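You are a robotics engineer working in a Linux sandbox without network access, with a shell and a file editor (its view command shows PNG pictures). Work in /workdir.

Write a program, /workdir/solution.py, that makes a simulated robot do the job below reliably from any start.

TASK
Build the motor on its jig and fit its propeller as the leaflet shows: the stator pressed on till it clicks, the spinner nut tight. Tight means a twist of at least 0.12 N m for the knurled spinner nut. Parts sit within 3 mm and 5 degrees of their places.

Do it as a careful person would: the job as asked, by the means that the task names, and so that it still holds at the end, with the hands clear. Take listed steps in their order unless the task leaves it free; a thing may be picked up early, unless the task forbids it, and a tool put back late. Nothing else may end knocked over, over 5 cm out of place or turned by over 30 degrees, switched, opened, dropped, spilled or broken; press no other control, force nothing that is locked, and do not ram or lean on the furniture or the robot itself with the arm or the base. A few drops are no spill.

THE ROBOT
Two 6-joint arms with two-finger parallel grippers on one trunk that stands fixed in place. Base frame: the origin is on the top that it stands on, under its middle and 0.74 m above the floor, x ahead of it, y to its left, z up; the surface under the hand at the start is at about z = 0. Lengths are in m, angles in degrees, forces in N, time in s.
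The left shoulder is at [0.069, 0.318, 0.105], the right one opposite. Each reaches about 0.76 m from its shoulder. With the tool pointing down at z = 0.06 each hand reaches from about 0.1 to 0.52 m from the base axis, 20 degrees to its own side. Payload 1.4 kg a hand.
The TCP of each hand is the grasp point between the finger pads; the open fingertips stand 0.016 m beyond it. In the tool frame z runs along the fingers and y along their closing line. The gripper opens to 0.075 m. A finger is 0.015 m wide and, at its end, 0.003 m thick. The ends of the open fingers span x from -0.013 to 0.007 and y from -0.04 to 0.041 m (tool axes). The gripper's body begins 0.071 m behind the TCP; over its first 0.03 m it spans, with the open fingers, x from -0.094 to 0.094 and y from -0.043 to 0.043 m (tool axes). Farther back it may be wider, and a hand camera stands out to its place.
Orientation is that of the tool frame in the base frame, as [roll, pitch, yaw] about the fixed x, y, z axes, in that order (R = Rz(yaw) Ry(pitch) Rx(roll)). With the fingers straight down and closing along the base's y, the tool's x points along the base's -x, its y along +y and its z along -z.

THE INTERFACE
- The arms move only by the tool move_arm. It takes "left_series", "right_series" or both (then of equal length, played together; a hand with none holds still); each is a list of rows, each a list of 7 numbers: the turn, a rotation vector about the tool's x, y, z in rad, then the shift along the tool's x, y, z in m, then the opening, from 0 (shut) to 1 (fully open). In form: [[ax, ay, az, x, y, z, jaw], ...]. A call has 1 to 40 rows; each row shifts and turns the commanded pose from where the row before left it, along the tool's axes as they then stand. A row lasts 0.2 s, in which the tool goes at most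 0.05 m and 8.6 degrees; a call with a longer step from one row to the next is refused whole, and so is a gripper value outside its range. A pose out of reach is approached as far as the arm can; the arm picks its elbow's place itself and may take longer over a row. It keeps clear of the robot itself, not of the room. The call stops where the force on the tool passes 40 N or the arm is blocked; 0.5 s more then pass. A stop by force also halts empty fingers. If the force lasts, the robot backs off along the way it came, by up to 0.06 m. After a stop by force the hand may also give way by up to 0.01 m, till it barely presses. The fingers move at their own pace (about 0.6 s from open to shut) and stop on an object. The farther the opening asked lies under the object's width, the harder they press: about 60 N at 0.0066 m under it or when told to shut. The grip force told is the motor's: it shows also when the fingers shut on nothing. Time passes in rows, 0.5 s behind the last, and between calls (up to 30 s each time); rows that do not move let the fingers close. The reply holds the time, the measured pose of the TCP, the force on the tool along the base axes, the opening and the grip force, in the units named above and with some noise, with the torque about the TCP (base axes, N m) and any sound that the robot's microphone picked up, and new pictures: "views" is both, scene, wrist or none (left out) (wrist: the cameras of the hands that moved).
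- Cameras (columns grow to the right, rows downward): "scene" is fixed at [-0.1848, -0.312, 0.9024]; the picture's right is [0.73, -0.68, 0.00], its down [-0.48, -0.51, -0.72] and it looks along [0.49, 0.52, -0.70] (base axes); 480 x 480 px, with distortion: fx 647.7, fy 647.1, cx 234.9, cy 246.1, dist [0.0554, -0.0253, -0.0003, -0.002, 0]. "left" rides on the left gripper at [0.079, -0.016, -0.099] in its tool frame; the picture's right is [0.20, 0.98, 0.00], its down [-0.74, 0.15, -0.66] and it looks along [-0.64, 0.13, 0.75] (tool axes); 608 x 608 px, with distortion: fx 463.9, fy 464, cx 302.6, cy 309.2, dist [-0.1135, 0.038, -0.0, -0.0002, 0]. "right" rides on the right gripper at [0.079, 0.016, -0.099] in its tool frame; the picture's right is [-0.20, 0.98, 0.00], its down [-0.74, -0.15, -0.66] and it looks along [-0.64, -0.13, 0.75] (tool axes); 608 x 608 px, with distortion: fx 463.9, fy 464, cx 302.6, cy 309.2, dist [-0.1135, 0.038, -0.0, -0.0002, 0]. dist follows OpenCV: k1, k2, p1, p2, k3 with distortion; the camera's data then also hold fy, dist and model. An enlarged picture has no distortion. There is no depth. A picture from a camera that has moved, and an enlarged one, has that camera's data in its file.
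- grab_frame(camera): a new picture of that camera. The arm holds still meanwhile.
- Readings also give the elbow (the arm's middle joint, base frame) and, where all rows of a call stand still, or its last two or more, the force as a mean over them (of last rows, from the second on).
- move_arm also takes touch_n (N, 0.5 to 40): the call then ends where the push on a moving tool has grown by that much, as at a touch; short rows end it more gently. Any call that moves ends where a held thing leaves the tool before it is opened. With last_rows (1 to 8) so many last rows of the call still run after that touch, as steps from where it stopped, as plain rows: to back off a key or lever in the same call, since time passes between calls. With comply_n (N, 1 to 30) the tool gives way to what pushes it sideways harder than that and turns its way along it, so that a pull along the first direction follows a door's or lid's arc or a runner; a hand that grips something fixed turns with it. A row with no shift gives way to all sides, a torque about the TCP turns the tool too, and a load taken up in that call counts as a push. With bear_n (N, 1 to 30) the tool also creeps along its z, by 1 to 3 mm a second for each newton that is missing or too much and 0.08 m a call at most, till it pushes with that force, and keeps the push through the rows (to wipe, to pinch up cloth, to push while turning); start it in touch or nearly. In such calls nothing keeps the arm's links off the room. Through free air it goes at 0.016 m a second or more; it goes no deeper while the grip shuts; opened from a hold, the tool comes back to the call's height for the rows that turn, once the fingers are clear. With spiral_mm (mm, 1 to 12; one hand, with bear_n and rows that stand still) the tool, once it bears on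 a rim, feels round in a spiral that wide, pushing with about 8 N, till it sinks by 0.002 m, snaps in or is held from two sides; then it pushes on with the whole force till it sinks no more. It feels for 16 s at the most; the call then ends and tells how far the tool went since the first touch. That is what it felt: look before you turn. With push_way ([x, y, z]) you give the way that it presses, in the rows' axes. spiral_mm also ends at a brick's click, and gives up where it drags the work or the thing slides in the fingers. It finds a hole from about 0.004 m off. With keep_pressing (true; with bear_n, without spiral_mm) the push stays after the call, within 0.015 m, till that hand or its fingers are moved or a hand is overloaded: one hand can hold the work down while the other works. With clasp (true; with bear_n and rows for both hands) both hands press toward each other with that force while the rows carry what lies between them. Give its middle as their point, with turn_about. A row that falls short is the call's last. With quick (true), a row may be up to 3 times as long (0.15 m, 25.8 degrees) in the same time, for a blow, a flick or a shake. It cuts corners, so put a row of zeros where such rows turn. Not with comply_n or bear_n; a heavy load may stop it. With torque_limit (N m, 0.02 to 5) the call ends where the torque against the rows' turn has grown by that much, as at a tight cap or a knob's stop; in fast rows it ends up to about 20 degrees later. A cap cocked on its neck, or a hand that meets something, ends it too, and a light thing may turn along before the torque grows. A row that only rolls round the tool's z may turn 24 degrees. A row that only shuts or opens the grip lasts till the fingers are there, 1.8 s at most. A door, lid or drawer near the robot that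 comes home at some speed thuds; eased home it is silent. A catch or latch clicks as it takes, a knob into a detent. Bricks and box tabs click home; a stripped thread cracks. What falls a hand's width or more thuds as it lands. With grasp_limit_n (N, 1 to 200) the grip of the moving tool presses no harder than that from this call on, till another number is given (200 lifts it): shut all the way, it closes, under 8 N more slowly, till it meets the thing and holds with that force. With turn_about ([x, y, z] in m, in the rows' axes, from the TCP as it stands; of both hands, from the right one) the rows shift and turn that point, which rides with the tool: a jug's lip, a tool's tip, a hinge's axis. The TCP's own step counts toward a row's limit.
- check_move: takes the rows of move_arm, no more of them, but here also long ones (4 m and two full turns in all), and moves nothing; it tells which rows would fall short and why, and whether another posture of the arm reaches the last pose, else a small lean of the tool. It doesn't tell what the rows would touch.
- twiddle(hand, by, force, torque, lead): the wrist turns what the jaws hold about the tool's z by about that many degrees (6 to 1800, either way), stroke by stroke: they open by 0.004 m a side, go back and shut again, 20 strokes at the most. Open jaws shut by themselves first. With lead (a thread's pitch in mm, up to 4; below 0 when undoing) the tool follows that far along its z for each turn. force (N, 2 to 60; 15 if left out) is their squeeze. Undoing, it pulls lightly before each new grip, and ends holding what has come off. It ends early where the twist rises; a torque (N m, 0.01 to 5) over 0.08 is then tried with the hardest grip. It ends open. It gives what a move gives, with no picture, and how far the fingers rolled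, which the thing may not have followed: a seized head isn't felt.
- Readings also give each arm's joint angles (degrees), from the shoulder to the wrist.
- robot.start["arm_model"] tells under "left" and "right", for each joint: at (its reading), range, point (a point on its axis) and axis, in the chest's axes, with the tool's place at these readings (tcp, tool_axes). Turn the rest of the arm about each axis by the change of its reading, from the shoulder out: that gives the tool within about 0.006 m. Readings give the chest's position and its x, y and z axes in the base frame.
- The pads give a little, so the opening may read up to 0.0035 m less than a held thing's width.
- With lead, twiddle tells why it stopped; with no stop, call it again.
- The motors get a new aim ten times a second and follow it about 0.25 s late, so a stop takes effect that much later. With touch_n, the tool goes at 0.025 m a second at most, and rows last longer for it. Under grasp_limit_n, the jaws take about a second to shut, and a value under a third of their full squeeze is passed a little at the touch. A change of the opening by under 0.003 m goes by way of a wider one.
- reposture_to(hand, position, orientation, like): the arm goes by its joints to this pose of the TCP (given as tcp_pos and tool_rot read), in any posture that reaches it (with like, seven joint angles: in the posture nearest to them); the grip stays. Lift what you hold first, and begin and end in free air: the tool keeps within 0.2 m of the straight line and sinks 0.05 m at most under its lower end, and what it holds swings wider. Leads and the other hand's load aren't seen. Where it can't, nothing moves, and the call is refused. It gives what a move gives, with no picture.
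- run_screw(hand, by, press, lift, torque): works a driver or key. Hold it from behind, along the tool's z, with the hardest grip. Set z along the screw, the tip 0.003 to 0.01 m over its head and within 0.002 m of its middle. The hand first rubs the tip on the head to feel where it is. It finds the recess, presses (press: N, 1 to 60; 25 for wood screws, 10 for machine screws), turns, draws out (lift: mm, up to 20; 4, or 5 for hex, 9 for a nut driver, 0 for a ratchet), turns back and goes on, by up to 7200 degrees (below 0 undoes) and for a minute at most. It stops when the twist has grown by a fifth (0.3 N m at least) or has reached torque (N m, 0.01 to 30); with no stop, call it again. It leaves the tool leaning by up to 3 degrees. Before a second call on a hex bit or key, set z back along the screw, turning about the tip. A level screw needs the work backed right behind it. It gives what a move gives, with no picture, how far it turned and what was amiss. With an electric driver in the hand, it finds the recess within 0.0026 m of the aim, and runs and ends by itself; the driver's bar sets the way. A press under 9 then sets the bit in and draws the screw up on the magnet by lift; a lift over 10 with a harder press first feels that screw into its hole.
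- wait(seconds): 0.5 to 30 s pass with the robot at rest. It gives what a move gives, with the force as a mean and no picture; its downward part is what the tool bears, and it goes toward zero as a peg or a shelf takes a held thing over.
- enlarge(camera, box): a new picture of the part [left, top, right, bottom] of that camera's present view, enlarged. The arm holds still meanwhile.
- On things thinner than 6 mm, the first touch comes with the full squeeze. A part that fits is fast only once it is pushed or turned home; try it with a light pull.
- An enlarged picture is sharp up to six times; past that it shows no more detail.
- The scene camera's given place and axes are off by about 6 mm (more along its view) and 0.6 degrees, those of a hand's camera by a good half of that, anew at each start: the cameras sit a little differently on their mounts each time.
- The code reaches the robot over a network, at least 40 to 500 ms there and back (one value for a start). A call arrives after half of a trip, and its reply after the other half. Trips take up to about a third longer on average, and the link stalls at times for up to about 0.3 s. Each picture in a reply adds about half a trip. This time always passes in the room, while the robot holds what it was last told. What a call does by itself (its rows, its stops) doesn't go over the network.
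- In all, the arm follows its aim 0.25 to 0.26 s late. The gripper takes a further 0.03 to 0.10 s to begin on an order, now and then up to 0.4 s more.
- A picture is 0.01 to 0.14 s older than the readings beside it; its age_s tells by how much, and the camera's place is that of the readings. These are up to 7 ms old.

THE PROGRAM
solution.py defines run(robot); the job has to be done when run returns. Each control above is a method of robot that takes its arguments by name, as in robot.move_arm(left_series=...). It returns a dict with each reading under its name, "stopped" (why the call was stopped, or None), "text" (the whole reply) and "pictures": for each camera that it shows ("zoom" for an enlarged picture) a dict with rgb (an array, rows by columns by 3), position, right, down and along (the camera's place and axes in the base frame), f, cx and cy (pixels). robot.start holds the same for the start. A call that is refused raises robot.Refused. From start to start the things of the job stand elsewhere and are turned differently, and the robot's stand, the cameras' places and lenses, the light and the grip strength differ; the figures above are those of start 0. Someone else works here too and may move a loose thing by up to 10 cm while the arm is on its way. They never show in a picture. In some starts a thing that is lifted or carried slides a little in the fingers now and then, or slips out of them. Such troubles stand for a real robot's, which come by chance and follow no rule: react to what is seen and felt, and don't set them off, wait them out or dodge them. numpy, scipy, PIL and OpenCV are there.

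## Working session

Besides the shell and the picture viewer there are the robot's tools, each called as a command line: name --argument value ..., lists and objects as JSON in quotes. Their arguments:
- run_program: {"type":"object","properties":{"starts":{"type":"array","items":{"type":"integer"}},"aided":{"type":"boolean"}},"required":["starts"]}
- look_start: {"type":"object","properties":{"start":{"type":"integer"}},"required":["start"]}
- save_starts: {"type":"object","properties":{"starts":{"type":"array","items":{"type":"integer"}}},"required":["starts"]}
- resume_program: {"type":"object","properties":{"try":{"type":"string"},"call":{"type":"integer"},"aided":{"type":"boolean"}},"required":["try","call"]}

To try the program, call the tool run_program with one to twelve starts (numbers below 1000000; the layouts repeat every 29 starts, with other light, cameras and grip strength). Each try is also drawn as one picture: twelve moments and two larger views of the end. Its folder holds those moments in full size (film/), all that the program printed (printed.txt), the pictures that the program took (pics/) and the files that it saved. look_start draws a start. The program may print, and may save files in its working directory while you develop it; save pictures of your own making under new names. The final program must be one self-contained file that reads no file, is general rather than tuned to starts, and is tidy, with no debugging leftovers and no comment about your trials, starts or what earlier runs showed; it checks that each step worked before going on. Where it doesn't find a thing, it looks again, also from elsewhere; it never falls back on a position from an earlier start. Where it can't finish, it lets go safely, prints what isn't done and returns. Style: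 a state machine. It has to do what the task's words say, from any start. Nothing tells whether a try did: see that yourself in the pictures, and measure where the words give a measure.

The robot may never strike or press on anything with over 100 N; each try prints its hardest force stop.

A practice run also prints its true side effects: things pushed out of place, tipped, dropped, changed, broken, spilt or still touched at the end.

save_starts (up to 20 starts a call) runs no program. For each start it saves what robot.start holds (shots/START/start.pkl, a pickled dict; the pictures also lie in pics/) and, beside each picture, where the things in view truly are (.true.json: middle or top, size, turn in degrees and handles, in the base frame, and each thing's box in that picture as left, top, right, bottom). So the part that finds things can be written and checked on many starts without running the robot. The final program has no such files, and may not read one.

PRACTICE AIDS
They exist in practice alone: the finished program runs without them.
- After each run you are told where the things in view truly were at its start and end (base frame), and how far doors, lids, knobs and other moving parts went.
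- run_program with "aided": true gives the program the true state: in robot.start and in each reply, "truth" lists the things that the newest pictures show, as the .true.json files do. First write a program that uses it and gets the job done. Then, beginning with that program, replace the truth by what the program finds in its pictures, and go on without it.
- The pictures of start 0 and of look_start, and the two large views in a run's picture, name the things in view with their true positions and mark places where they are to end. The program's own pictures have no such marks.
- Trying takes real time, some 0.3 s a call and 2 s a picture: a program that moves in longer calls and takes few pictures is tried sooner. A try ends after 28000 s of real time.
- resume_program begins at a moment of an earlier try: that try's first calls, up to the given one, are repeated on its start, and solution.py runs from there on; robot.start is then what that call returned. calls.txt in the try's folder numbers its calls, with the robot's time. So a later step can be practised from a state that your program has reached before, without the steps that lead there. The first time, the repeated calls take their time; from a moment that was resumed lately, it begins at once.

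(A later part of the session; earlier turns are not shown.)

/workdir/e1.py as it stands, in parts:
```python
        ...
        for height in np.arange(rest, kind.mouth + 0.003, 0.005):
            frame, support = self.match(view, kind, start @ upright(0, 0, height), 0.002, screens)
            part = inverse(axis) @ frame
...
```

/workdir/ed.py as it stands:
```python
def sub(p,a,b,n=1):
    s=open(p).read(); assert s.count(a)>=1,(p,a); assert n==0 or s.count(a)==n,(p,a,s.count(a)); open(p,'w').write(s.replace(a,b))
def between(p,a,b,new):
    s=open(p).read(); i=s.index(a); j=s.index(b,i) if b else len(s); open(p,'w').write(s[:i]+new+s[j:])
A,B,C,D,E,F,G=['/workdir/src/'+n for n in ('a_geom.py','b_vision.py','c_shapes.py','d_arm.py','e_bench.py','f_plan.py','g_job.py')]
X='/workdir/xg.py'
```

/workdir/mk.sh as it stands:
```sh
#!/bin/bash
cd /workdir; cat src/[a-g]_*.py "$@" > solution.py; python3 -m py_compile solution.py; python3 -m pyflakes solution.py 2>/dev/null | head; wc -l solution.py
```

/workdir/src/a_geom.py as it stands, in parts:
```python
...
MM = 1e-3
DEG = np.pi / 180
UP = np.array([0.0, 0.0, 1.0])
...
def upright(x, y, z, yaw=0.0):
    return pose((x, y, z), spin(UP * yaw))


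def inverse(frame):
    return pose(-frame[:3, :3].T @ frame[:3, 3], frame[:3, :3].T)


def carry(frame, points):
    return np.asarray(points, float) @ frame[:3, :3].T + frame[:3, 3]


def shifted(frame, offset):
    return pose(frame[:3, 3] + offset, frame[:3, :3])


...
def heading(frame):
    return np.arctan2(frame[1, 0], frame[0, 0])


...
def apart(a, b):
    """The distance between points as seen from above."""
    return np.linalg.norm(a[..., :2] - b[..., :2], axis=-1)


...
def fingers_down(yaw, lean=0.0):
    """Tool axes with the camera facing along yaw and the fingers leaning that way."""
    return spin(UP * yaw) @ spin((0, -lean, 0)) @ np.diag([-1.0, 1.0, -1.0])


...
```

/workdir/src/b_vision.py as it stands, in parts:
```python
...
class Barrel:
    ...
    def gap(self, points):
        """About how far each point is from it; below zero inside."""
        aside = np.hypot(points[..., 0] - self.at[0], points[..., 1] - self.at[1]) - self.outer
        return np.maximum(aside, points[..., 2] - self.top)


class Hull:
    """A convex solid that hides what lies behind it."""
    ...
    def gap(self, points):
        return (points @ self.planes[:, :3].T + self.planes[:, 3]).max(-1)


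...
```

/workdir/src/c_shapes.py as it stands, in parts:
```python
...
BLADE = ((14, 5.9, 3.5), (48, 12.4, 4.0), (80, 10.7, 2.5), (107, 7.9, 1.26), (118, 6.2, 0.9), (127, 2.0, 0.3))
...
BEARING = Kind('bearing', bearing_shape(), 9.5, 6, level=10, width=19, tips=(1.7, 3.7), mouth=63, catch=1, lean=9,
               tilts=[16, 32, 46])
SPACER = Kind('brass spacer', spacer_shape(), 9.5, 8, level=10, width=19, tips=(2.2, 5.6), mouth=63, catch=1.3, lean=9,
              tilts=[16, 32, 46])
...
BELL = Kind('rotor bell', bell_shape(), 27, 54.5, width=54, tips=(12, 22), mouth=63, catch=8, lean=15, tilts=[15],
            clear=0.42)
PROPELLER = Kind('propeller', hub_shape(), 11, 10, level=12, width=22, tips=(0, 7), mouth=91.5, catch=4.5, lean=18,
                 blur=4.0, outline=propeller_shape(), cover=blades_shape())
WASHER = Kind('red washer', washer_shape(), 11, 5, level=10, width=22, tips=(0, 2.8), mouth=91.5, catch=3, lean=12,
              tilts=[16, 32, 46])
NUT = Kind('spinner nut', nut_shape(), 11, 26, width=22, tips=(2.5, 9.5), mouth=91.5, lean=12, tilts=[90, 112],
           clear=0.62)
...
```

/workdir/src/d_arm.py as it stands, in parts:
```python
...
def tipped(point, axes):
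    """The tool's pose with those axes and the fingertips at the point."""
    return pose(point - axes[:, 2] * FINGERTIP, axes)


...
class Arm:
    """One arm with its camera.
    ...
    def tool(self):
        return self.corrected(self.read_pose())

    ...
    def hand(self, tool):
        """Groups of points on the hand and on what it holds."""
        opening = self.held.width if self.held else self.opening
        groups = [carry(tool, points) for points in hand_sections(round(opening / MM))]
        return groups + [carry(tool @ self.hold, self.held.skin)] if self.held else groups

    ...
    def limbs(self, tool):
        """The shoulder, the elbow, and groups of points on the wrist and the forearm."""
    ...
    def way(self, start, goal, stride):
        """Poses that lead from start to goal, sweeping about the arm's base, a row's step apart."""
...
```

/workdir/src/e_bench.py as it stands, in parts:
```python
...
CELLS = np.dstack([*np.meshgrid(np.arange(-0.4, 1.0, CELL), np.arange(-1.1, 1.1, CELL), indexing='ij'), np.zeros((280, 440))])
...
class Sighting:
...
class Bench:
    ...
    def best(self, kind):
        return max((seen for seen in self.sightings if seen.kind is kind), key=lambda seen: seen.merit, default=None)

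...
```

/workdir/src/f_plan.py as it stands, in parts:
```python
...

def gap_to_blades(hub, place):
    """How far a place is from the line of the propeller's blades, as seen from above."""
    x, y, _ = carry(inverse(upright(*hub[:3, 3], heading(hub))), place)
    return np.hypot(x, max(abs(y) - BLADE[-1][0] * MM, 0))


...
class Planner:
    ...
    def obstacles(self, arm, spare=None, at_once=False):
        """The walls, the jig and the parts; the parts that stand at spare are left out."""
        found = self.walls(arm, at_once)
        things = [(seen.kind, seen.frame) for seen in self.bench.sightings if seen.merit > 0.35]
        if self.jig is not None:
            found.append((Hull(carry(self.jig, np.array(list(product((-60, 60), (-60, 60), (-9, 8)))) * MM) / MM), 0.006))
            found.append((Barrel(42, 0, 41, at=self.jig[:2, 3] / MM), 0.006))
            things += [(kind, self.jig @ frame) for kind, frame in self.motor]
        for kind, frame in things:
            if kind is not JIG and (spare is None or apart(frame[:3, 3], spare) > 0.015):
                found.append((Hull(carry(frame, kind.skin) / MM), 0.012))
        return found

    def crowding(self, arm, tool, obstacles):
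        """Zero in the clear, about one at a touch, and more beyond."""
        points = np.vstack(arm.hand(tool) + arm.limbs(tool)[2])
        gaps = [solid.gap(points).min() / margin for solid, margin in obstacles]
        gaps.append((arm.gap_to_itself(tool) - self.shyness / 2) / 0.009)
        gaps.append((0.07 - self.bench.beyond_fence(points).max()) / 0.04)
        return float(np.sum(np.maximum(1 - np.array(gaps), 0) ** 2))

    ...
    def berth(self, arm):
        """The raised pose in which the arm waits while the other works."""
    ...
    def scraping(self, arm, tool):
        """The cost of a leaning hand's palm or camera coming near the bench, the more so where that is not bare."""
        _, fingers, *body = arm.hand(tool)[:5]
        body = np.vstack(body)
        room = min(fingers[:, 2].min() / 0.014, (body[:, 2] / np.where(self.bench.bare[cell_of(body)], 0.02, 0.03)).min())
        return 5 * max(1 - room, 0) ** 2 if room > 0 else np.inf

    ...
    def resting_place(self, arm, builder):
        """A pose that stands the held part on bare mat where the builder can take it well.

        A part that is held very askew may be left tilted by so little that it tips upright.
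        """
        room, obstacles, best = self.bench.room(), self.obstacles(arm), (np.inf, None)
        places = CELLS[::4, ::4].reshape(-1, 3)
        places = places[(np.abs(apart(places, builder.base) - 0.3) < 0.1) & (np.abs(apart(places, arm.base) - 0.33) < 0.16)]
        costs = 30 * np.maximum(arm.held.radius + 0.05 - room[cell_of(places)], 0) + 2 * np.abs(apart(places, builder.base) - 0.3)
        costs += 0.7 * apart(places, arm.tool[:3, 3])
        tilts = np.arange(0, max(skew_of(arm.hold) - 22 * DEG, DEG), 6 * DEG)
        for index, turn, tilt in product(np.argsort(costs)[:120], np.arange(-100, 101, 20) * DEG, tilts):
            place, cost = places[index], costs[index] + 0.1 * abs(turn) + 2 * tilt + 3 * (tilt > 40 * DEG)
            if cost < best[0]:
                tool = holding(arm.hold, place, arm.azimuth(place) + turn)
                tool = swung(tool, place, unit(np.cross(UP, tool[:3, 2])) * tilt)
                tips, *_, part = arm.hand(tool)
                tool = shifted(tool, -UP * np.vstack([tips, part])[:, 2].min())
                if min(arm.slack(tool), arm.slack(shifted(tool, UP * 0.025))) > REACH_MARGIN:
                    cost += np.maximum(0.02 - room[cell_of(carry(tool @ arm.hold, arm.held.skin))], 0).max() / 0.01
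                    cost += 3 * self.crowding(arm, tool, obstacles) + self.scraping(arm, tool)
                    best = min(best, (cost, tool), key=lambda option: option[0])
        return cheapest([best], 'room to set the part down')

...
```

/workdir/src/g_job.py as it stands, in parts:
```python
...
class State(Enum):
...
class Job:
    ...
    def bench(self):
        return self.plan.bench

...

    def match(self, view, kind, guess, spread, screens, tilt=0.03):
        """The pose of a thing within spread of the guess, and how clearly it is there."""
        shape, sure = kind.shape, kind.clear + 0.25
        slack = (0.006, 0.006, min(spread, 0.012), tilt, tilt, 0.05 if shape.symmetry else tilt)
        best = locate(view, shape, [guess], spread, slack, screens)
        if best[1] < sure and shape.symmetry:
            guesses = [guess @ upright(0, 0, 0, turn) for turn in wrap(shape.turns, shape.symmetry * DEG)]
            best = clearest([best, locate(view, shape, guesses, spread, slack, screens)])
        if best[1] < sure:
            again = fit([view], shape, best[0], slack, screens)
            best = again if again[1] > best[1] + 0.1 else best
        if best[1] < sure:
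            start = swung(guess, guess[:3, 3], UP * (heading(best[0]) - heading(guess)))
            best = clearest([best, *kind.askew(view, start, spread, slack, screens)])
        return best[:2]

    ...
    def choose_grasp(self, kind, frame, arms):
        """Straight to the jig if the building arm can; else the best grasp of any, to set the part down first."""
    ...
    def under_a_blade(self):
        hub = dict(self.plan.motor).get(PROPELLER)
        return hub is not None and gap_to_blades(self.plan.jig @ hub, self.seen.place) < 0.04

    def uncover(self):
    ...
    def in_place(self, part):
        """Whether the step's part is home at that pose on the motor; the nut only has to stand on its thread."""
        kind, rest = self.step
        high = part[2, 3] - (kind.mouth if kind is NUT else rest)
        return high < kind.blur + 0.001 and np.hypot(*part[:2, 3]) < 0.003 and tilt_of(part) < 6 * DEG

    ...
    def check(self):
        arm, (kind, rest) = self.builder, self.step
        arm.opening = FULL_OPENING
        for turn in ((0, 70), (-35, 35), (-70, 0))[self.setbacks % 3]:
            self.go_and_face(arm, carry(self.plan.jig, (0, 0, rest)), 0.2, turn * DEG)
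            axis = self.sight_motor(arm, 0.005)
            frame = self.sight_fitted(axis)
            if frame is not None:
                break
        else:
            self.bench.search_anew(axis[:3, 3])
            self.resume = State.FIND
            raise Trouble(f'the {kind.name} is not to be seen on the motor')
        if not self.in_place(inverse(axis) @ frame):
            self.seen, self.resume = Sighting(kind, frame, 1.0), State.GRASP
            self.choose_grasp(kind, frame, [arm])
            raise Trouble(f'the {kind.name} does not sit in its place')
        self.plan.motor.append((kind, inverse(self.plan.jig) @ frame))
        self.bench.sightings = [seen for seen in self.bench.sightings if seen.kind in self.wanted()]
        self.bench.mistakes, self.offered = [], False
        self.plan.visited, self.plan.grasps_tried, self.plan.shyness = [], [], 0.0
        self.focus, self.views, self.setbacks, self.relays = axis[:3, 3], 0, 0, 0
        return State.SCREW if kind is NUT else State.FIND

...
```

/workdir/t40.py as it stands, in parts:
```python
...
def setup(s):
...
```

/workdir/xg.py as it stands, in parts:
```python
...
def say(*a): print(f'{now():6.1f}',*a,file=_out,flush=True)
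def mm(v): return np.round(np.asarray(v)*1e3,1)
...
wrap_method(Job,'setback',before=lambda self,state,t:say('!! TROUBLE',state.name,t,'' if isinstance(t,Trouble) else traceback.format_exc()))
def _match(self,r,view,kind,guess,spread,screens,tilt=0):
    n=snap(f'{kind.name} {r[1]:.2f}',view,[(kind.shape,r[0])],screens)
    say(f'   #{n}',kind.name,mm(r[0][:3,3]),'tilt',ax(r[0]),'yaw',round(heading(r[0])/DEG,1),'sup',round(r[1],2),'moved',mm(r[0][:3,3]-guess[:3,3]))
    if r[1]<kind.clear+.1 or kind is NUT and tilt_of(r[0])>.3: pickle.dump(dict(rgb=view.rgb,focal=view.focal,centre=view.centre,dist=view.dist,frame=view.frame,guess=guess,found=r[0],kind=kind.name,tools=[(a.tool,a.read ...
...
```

View /workdir/m.png

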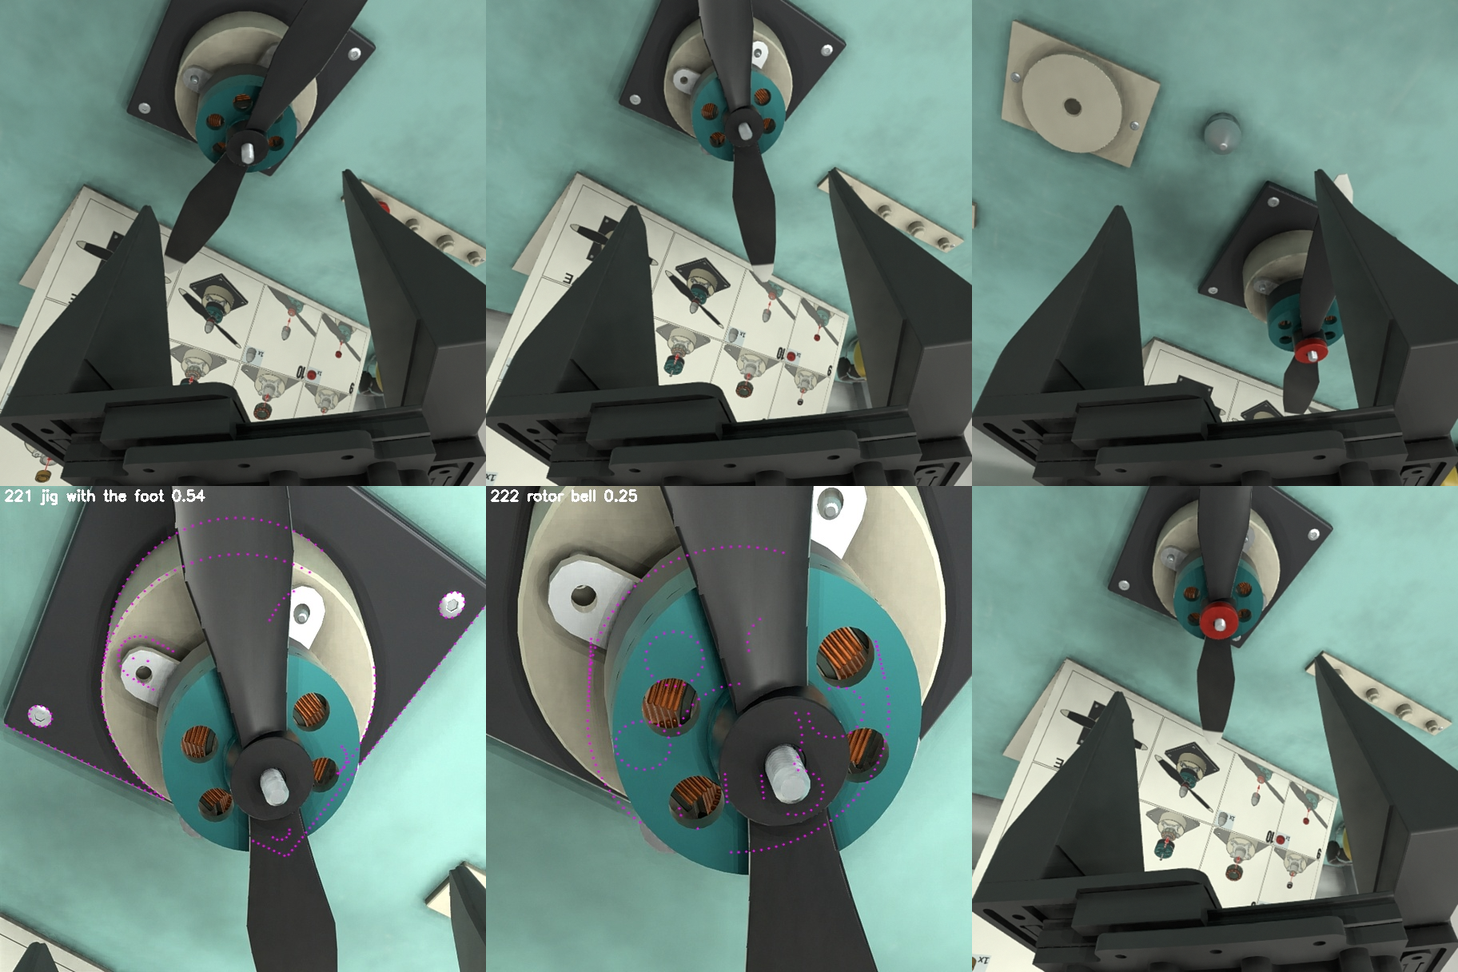

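```bash
cd /workdir; cat > e2.py <<'EOF'
exec(open('ed.py').read())
sub(F,'''def gap_to_blades(hub, place):
    """How far a place is from the line of the propeller's blades, as seen from above."""
    x, y, _ = carry(inverse(upright(*hub[:3, 3], heading(hub))), place)
    return np.hypot(x, max(abs(y) - BLADE[-1][0] * MM, 0))
''','''def gap_to_blades(hub, places):
    """How far places are from the line of the propeller's blades, as seen from above."""
    x, y, _ = carry(inverse(upright(*hub[:3, 3], heading(hub))), places).T
    return np.hypot(x, np.maximum(np.abs(y) - BLADE[-1][0] * MM, 0))
''')
sub(F,"found.append((Hull(carry(frame, kind.skin) / MM), 0.012))","found.append((Hull(carry(frame, kind.skin) / MM), 0.018 if kind is PROPELLER and frame[2, 3] > 0.05 else 0.012))")
sub(F,'''    def crowding(self, arm, tool, obstacles):''','''    def blade_gap(self, places):
        hub = dict(self.motor).get(PROPELLER)
        return np.inf if hub is None else gap_to_blades(self.jig @ hub, places)

    def crowding(self, arm, tool, obstacles):''')
sub(F,"        costs += 0.7 * apart(places, arm.tool[:3, 3])\n","        costs += 0.7 * apart(places, arm.tool[:3, 3]) + 30 * np.maximum(0.08 - self.blade_gap(places), 0)\n")
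sub(F,"                    cost += 3 * self.crowding(arm, tool, obstacles) + self.scraping(arm, tool)\n","                    cost += 5 * max(self.crowding(arm, shifted(tool, UP * rise), obstacles) for rise in (0, 0.035, 0.07))\n                    cost += self.scraping(arm, tool)\n")
sub(G,'''        hub = dict(self.plan.motor).get(PROPELLER)
        return hub is not None and gap_to_blades(self.plan.jig @ hub, self.seen.place) < 0.04
''','''        return self.plan.blade_gap(self.seen.place) < 0.04
''')
sub(G,'''    def match(self, view, kind, guess, spread, screens, tilt=0.03):
        """The pose of a thing within spread of the guess, and how clearly it is there."""''','''    def match(self, view, kind, guess, spread, screens, tilt=0.03, may_lean=True):
        """The pose of a thing within spread of the guess, and how clearly it is there."""''')
sub(G,'''        if best[1] < sure:
            start = swung''','''        if best[1] < sure and may_lean:
            start = swung''')
sub(G,"frame, support = self.match(view, kind, start @ upright(0, 0, height), 0.002, screens)","frame, support = self.match(view, kind, start @ upright(0, 0, height), 0.002, screens, may_lean=height > kind.mouth - 0.01)")
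sub(G,'''        if not self.in_place(inverse(axis) @ frame):
            self.seen, self.resume = Sighting(kind, frame, 1.0), State.GRASP
            self.choose_grasp(kind, frame, [arm])
            raise''','''        if not self.in_place(inverse(axis) @ frame):
            if kind not in (BEARING, SPACER) or frame[2, 3] - axis[2, 3] > kind.mouth - kind.height + 0.002:
                self.seen, self.resume = Sighting(kind, frame, 1.0), State.GRASP
                self.choose_grasp(kind, frame, [arm])
            raise''')
sub(X,"def _match(self,r,view,kind,guess,spread,screens,tilt=0):","def _match(self,r,view,kind,guess,spread,screens,tilt=0,may_lean=0):")
open(X,'a').write('''
_follow=Arm.follow
def _watch(self,*legs,**k):
    job=J[0]; plan=job.plan if job else None
    if plan and PROPELLER in dict(plan.motor) and NUT not in dict(plan.motor):
        hull=Hull(carry(plan.jig@dict(plan.motor)[PROPELLER],PROPELLER.skin)/MM); poses=[self.aim]
        for goal,stride in legs: poses+=self.way(poses[-1],goal,max(stride,.015))
        g=[(hull.gap(np.vstack(self.hand(p)+self.limbs(p)[2])).min(),k_) for k_,p in enumerate(poses) if apart(p[:3,3],plan.jig[:3,3])>.03]
        if g and min(g)[0]<.011: say('   NEARBLADE',self.side,mm(min(g)[0]),'at',mm(poses[min(g)[1]][:3,3]))
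    return _follow(self,*legs,**k)
Arm.follow=_watch
''')
EOF
python3 e2.py; ./mk.sh xg.py; cat > t64.py <<'EOF'
exec(open("t32.py").read().rsplit("if __name__",1)[0])
exec(open('t51.py').read().split("NAMES=")[0].split("\n",1)[1])
for s in (2,21,7,13,1):
  for yaw in (-87,-45,0,45):
    plan,B,H=setup(s)
    for a in plan.arms: a._tool=plan.berth(a)
    plan.bench.bare&=apart(CELLS,plan.jig[:3,3])>.085
    plan.bench.bare&=CELLS[...,0]>0.05
    plan.motor=[(BELL,upright(0,0,.037)),(PROPELLER,inverse(plan.jig)@upright(*plan.jig[:2,3],.072,yaw*DEG))]
    H.held,H.hold=WASHER,inverse(tipped(UP*WASHER.tips,fingers_down(0))); H._tool=tipped(np.array([.368,.107,.03]),fingers_down(-.5))
    t=time.time(); tool=plan.resting_place(H,B); t=time.time()-t
    hull=Hull(carry(plan.jig@plan.motor[1][1],PROPELLER.skin)/MM)
    print(s,yaw,mm(tool[:3,3]),'gap',mm(min(hull.gap(np.vstack(H.hand(shifted(tool,UP*r)))).min() for r in (0,.02,.04,.06))),f'{t:.1f}s')
EOF
python3 t64.py
```

```text
2617 solution.py
2 -87 [120.   60.   17.2] gap 18.0 0.2s
2 -45 [180.  -20.   17.2] gap 17.9 0.0s
2 0 [180.  -20.   17.2] gap 64.5 0.0s
2 45 [180.  -20.   17.2] gap 30.2 0.0s
21 -87 [120.   60.   17.2] gap 18.0 0.3s
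21 -45 [180.  -20.   17.2] gap 17.9 0.0s
21 0 [180.  -20.   17.2] gap 64.5 0.0s
21 45 [180.  -20.   17.2] gap 30.2 0.0s
7 -87 [160.  -40.   17.2] gap 20.9 0.2s
7 -45 [140.   20.   17.2] gap 33.9 0.0s
7 0 [200.   40.   17.2] gap 42.1 0.0s
7 45 [200.   40.   17.2] gap 21.4 0.0s
13 -87 [200.   -0.   17.2] gap 20.7 0.2s
13 -45 [160.   20.   17.2] gap 34.5 0.0s
13 0 [200.   40.   17.2] gap 51.9 0.0s
13 45 [200.   40.   17.2] gap 18.8 0.0s
1 -87 [160.   20.   17.2] gap 17.6 0.2s
1 -45 [160.   -0.   17.2] gap 43.0 0.0s
1 0 [160.   -0.   17.2] gap 36.6 0.0s
1 45 [120.  -60.   17.2] gap 34.0 0.1s
```

run_program --starts '[92,93,94,95,96,97,98,100]'

```text
start 92: the program ran to its end; ended at 1120 s after 766 calls; force stops 0; side effects: none; picture: runs/043_start92/film.png
truly, at the start (base frame, m): motor foot middle [0.143, 0.161, 0.014], turned -26.0 degrees; ball bearing middle [0.368, 0.363, 0.017], turned -90.0 degrees; ball bearing middle [0.368, 0.259, 0.017], turned -90.0 degrees; brass spacer middle [0.366, 0.326, 0.013], turned -94.0 degrees; rotor bell middle [0.298, 0.182, 0.027], turned 9.0 degrees; black propeller middle [0.388, -0.22, 0.019], turned -90.0 degrees; red washer middle [0.368, 0.207, 0.017], turned -90.0 degrees; copper wound stator middle [0.19, -0.045, 0.007], turned 107.0 degrees; knurled spinner nut middle [0.343, -0.317, 0.013], turned 21.0 degrees; ear defenders middle [0.618, 0.53, 0.041], turned -70.0 degrees; leaflet middle [0.614, 0.064, 0.133], turned -96.0 degrees; sticky notes middle [0.658, -0.42, 0.005], turned -78.0 degrees
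truly, at the end (base frame, m): motor foot middle [0.328, 0.05, 0.049], turned -90.0 degrees; rotor bell middle [0.328, 0.051, 0.064], turned 113.0 degrees; black propeller middle [0.329, 0.051, 0.077], turned -89.0 degrees; red washer middle [0.328, 0.051, 0.084], turned 77.0 degrees; copper wound stator middle [0.328, 0.05, 0.053], turned 162.0 degrees; knurled spinner nut middle [0.328, 0.051, 0.1], turned -7.0 degrees; ear defenders middle [0.618, 0.53, 0.041], turned -70.0 degrees
GRASP: the spinner nut is not to be seen where it should be
The motor is built and its nut is tight.

start 93: the program ran to its end; ended at 1041 s after 793 calls; force stops 0; side effects: none; picture: runs/043_start93/film.png
truly, at the start (base frame, m): motor foot middle [0.017, 0.121, 0.014], turned -22.0 degrees; ball bearing middle [0.318, 0.213, 0.017], turned -90.0 degrees; ball bearing middle [0.318, 0.109, 0.017], turned -90.0 degrees; rotor bell middle [0.248, -0.236, 0.027], turned 86.0 degrees; black propeller middle [0.338, -0.37, 0.019], turned -90.0 degrees; red washer middle [0.318, 0.057, 0.017], turned -90.0 degrees; copper wound stator middle [0.133, -0.024, 0.007], turned 63.0 degrees; knurled spinner nut middle [0.348, -0.214, 0.013], turned -9.0 degrees; ear defenders middle [0.568, 0.38, 0.041], turned -70.0 degrees; leaflet middle [0.556, -0.011, 0.133], turned -101.0 degrees; sticky notes middle [0.608, -0.57, 0.005], turned -78.0 degrees
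truly, at the end (base frame, m): motor foot middle [0.278, -0.1, 0.049], turned 180.0 degrees; rotor bell middle [0.278, -0.1, 0.064], turned 40.0 degrees; black propeller middle [0.277, -0.1, 0.077], turned -89.0 degrees; red washer middle [0.278, -0.1, 0.084], turned 153.0 degrees; copper wound stator middle [0.278, -0.1, 0.053], turned 29.0 degrees; knurled spinner nut middle [0.278, -0.1, 0.1], turned 96.0 degrees; ear defenders middle [0.568, 0.38, 0.041], turned -70.0 degrees
GRASP: the right arm has come too near to the robot itself
The motor is built and its nut is tight.

start 94: the program ran to its end; ended at 1252 s after 768 calls; force stops 0; side effects: none; picture: runs/043_start94/film.png
truly, at the start (base frame, m): ball bearing middle [0.368, 0.413, 0.017], turned -90.0 degrees; ball bearing middle [0.368, 0.309, 0.017], turned -90.0 degrees; brass spacer middle [0.368, 0.361, 0.018], turned -90.0 degrees; rotor bell middle [0.531, -0.198, 0.027], turned -20.0 degrees; black propeller middle [0.388, -0.17, 0.019], turned -90.0 degrees; red washer middle [0.368, 0.257, 0.017], turned -90.0 degrees; copper wound stator middle [0.435, 0.065, 0.007], turned -107.0 degrees; knurled spinner nut middle [0.403, -0.004, 0.013], turned -139.0 degrees; leaflet middle [0.598, 0.159, 0.133], turned -88.0 degrees; sticky notes middle [0.658, -0.37, 0.005], turned -78.0 degrees; ear defenders middle [0.618, 0.58, 0.041], turned -70.0 degrees
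truly, at the end (base frame, m): motor foot middle [0.328, 0.1, 0.049], turned 0.0 degrees; rotor bell middle [0.328, 0.101, 0.064], turned 176.0 degrees; black propeller middle [0.328, 0.101, 0.077], turned 91.0 degrees; red washer middle [0.328, 0.101, 0.084], turned 73.0 degrees; copper wound stator middle [0.328, 0.1, 0.053], turned -12.0 degrees; knurled spinner nut middle [0.328, 0.101, 0.1], turned 5.0 degrees; leaflet middle [0.598, 0.159, 0.133], turned -88.0 degrees
The motor is built and its nut is tight.

start 95: the program ran to its end; ended at 1276 s after 793 calls; force stops 0; side effects: none; picture: runs/043_start95/film.png
truly, at the start (base frame, m): motor foot middle [0.211, 0.111, 0.014], turned 101.0 degrees; ball bearing middle [0.368, 0.163, 0.017], turned -90.0 degrees; ball bearing middle [0.365, 0.075, 0.008], turned -92.0 degrees; brass spacer middle [0.368, 0.111, 0.018], turned -90.0 degrees; rotor bell middle [0.447, -0.086, 0.027], turned -133.0 degrees; black propeller middle [0.388, -0.42, 0.019], turned -90.0 degrees; red washer middle [0.368, 0.007, 0.017], turned -90.0 degrees; copper wound stator middle [0.165, -0.215, 0.007], turned -2.0 degrees; ear defenders middle [0.618, 0.33, 0.041], turned -70.0 degrees; leaflet middle [0.635, -0.195, 0.133], turned -81.0 degrees; sticky notes middle [0.658, -0.62, 0.005], turned -78.0 degrees
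truly, at the end (base frame, m): motor foot middle [0.328, -0.15, 0.049], turned 90.0 degrees; rotor bell middle [0.328, -0.15, 0.064], turned -64.0 degrees; black propeller middle [0.328, -0.15, 0.077], turned 90.0 degrees; red washer middle [0.328, -0.15, 0.084], turned -97.0 degrees; copper wound stator middle [0.328, -0.15, 0.053], turned -60.0 degrees; knurled spinner nut middle [0.328, -0.15, 0.1], turned 165.0 degrees; leaflet middle [0.635, -0.195, 0.133], turned -81.0 degrees
The motor is built and its nut is tight.

start 96: the program ran to its end; ended at 807 s after 634 calls; force stops 0; side effects: none; picture: runs/043_start96/film.png
truly, at the start (base frame, m): motor foot middle [0.118, 0.512, 0.014], turned 1.0 degrees; ball bearing middle [0.268, 0.513, 0.017], turned -90.0 degrees; ball bearing middle [0.268, 0.409, 0.017], turned -90.0 degrees; brass spacer middle [0.268, 0.461, 0.018], turned -90.0 degrees; rotor bell middle [0.352, -0.009, 0.027], turned -110.0 degrees; black propeller middle [0.288, -0.07, 0.019], turned -90.0 degrees; red washer middle [0.268, 0.357, 0.017], turned -90.0 degrees; copper wound stator middle [0.285, 0.623, 0.007], turned -167.0 degrees; knurled spinner nut middle [0.285, 0.092, 0.013], turned -68.0 degrees; sticky notes middle [0.558, -0.27, 0.005], turned -78.0 degrees; ear defenders middle [0.518, 0.68, 0.041], turned -70.0 degrees; leaflet middle [0.498, 0.33, 0.133], turned -77.0 degrees
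truly, at the end (base frame, m): motor foot middle [0.228, 0.2, 0.049], turned -90.0 degrees; rotor bell middle [0.228, 0.201, 0.064], turned 11.0 degrees; black propeller middle [0.229, 0.201, 0.077], turned 90.0 degrees; red washer middle [0.229, 0.201, 0.084], turned 68.0 degrees; copper wound stator middle [0.228, 0.2, 0.053], turned 109.0 degrees; knurled spinner nut middle [0.228, 0.201, 0.1], turned 99.0 degrees; leaflet middle [0.498, 0.33, 0.133], turned -77.0 degrees; sticky notes middle [0.558, -0.27, 0.005], turned -78.0 degrees; ear defenders middle [0.518, 0.68, 0.041], turned -70.0 degrees
The motor is built and its nut is tight.

start 97: the program ran to its end; ended at 1055 s after 792 calls; force stops 0; side effects: none; picture: runs/043_start97/film.png
truly, at the start (base frame, m): motor foot middle [0.28, -0.027, 0.014], turned 20.0 degrees; ball bearing middle [0.368, 0.163, 0.017], turned -90.0 degrees; ball bearing middle [0.368, 0.059, 0.017], turned -90.0 degrees; brass spacer middle [0.367, 0.095, 0.014], turned -90.0 degrees; rotor bell middle [0.168, -0.14, 0.027], turned 116.0 degrees; black propeller middle [0.388, -0.42, 0.019], turned -90.0 degrees; red washer middle [0.368, 0.007, 0.017], turned -90.0 degrees; copper wound stator middle [0.16, -0.026, 0.007], turned -10.0 degrees; knurled spinner nut middle [0.164, -0.494, 0.013], turned 50.0 degrees; leaflet middle [0.554, -0.186, 0.133], turned -81.0 degrees; ear defenders middle [0.618, 0.33, 0.041], turned -70.0 degrees; sticky notes middle [0.658, -0.62, 0.005], turned -78.0 degrees
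truly, at the end (base frame, m): motor foot middle [0.328, -0.15, 0.049], turned 0.0 degrees; rotor bell middle [0.328, -0.15, 0.064], turned 12.0 degrees; black propeller middle [0.327, -0.151, 0.077], turned -89.0 degrees; red washer middle [0.328, -0.151, 0.084], turned 130.0 degrees; copper wound stator middle [0.328, -0.15, 0.053], turned -50.0 degrees; knurled spinner nut middle [0.328, -0.15, 0.1], turned 165.0 degrees; leaflet middle [0.554, -0.186, 0.133], turned -81.0 degrees
GRASP: the fingers did not close on the bearing
RELAY: the left arm was stopped: stopped in row 1 (left hand): the held thing left the tool; the commanded pose is now the measured one
The motor is built and its nut is tight.

start 98: the program ran to its end; ended at 1118 s after 816 calls; force stops 0; side effects: none; picture: runs/043_start98/film.png
truly, at the start (base frame, m): motor foot middle [0.196, 0.121, 0.014], turned -6.0 degrees; ball bearing middle [0.368, 0.363, 0.017], turned -90.0 degrees; ball bearing middle [0.368, 0.259, 0.017], turned -90.0 degrees; brass spacer middle [0.366, 0.328, 0.009], turned -89.0 degrees; rotor bell middle [0.229, -0.259, 0.027], turned -62.0 degrees; black propeller middle [0.388, -0.22, 0.019], turned -90.0 degrees; red washer middle [0.368, 0.207, 0.017], turned -90.0 degrees; copper wound stator middle [0.181, -0.073, 0.007], turned -11.0 degrees; knurled spinner nut middle [0.331, -0.161, 0.013], turned 61.0 degrees; ear defenders middle [0.618, 0.53, 0.041], turned -70.0 degrees; sticky notes middle [0.658, -0.42, 0.005], turned -78.0 degrees; leaflet middle [0.584, 0.01, 0.133], turned -101.0 degrees
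truly, at the end (base frame, m): motor foot middle [0.328, 0.05, 0.049], turned 0.0 degrees; rotor bell middle [0.329, 0.051, 0.064], turned -32.0 degrees; black propeller middle [0.329, 0.051, 0.077], turned 91.0 degrees; red washer middle [0.329, 0.051, 0.084], turned -89.0 degrees; copper wound stator middle [0.328, 0.05, 0.053], turned 17.0 degrees; knurled spinner nut middle [0.329, 0.051, 0.1], turned 118.0 degrees; ear defenders middle [0.618, 0.53, 0.041], turned -70.0 degrees
The motor is built and its nut is tight.

start 100: the program ran to its end; ended at 1184 s after 888 calls; force stops 0; side effects: none; picture: runs/043_start100/film.png
truly, at the start (base frame, m): motor foot middle [0.417, 0.4, 0.014], turned 135.0 degrees; ball bearing middle [0.588, 0.279, 0.017], turned -135.0 degrees; ball bearing middle [0.514, 0.206, 0.017], turned -135.0 degrees; brass spacer middle [0.551, 0.243, 0.018], turned -135.0 degrees; rotor bell middle [0.392, 0.171, 0.027], turned -44.0 degrees; black propeller middle [0.19, -0.147, 0.019], turned -135.0 degrees; red washer middle [0.477, 0.169, 0.017], turned -135.0 degrees; copper wound stator middle [0.323, 0.223, 0.007], turned 34.0 degrees; knurled spinner nut middle [0.1, 0.07, 0.013], turned 116.0 degrees; leaflet middle [0.432, -0.164, 0.133], turned -122.0 degrees; sticky notes middle [0.239, -0.479, 0.005], turned -123.0 degrees
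truly, at the end (base frame, m): motor foot middle [0.338, 0.087, 0.049], turned 135.0 degrees; rotor bell middle [0.338, 0.087, 0.064], turned -148.0 degrees; black propeller middle [0.339, 0.087, 0.077], turned 47.0 degrees; red washer middle [0.339, 0.087, 0.084], turned 77.0 degrees; copper wound stator middle [0.338, 0.087, 0.053], turned 36.0 degrees; knurled spinner nut middle [0.338, 0.087, 0.1], turned 135.0 degrees; sticky notes middle [0.239, -0.479, 0.005], turned -123.0 degrees; leaflet middle [0.432, -0.164, 0.133], turned -122.0 degrees
GRASP: the fingers did not close on the bearing
TIGHTEN: the nut does not come tight
The motor is built and its nut is tight.
```

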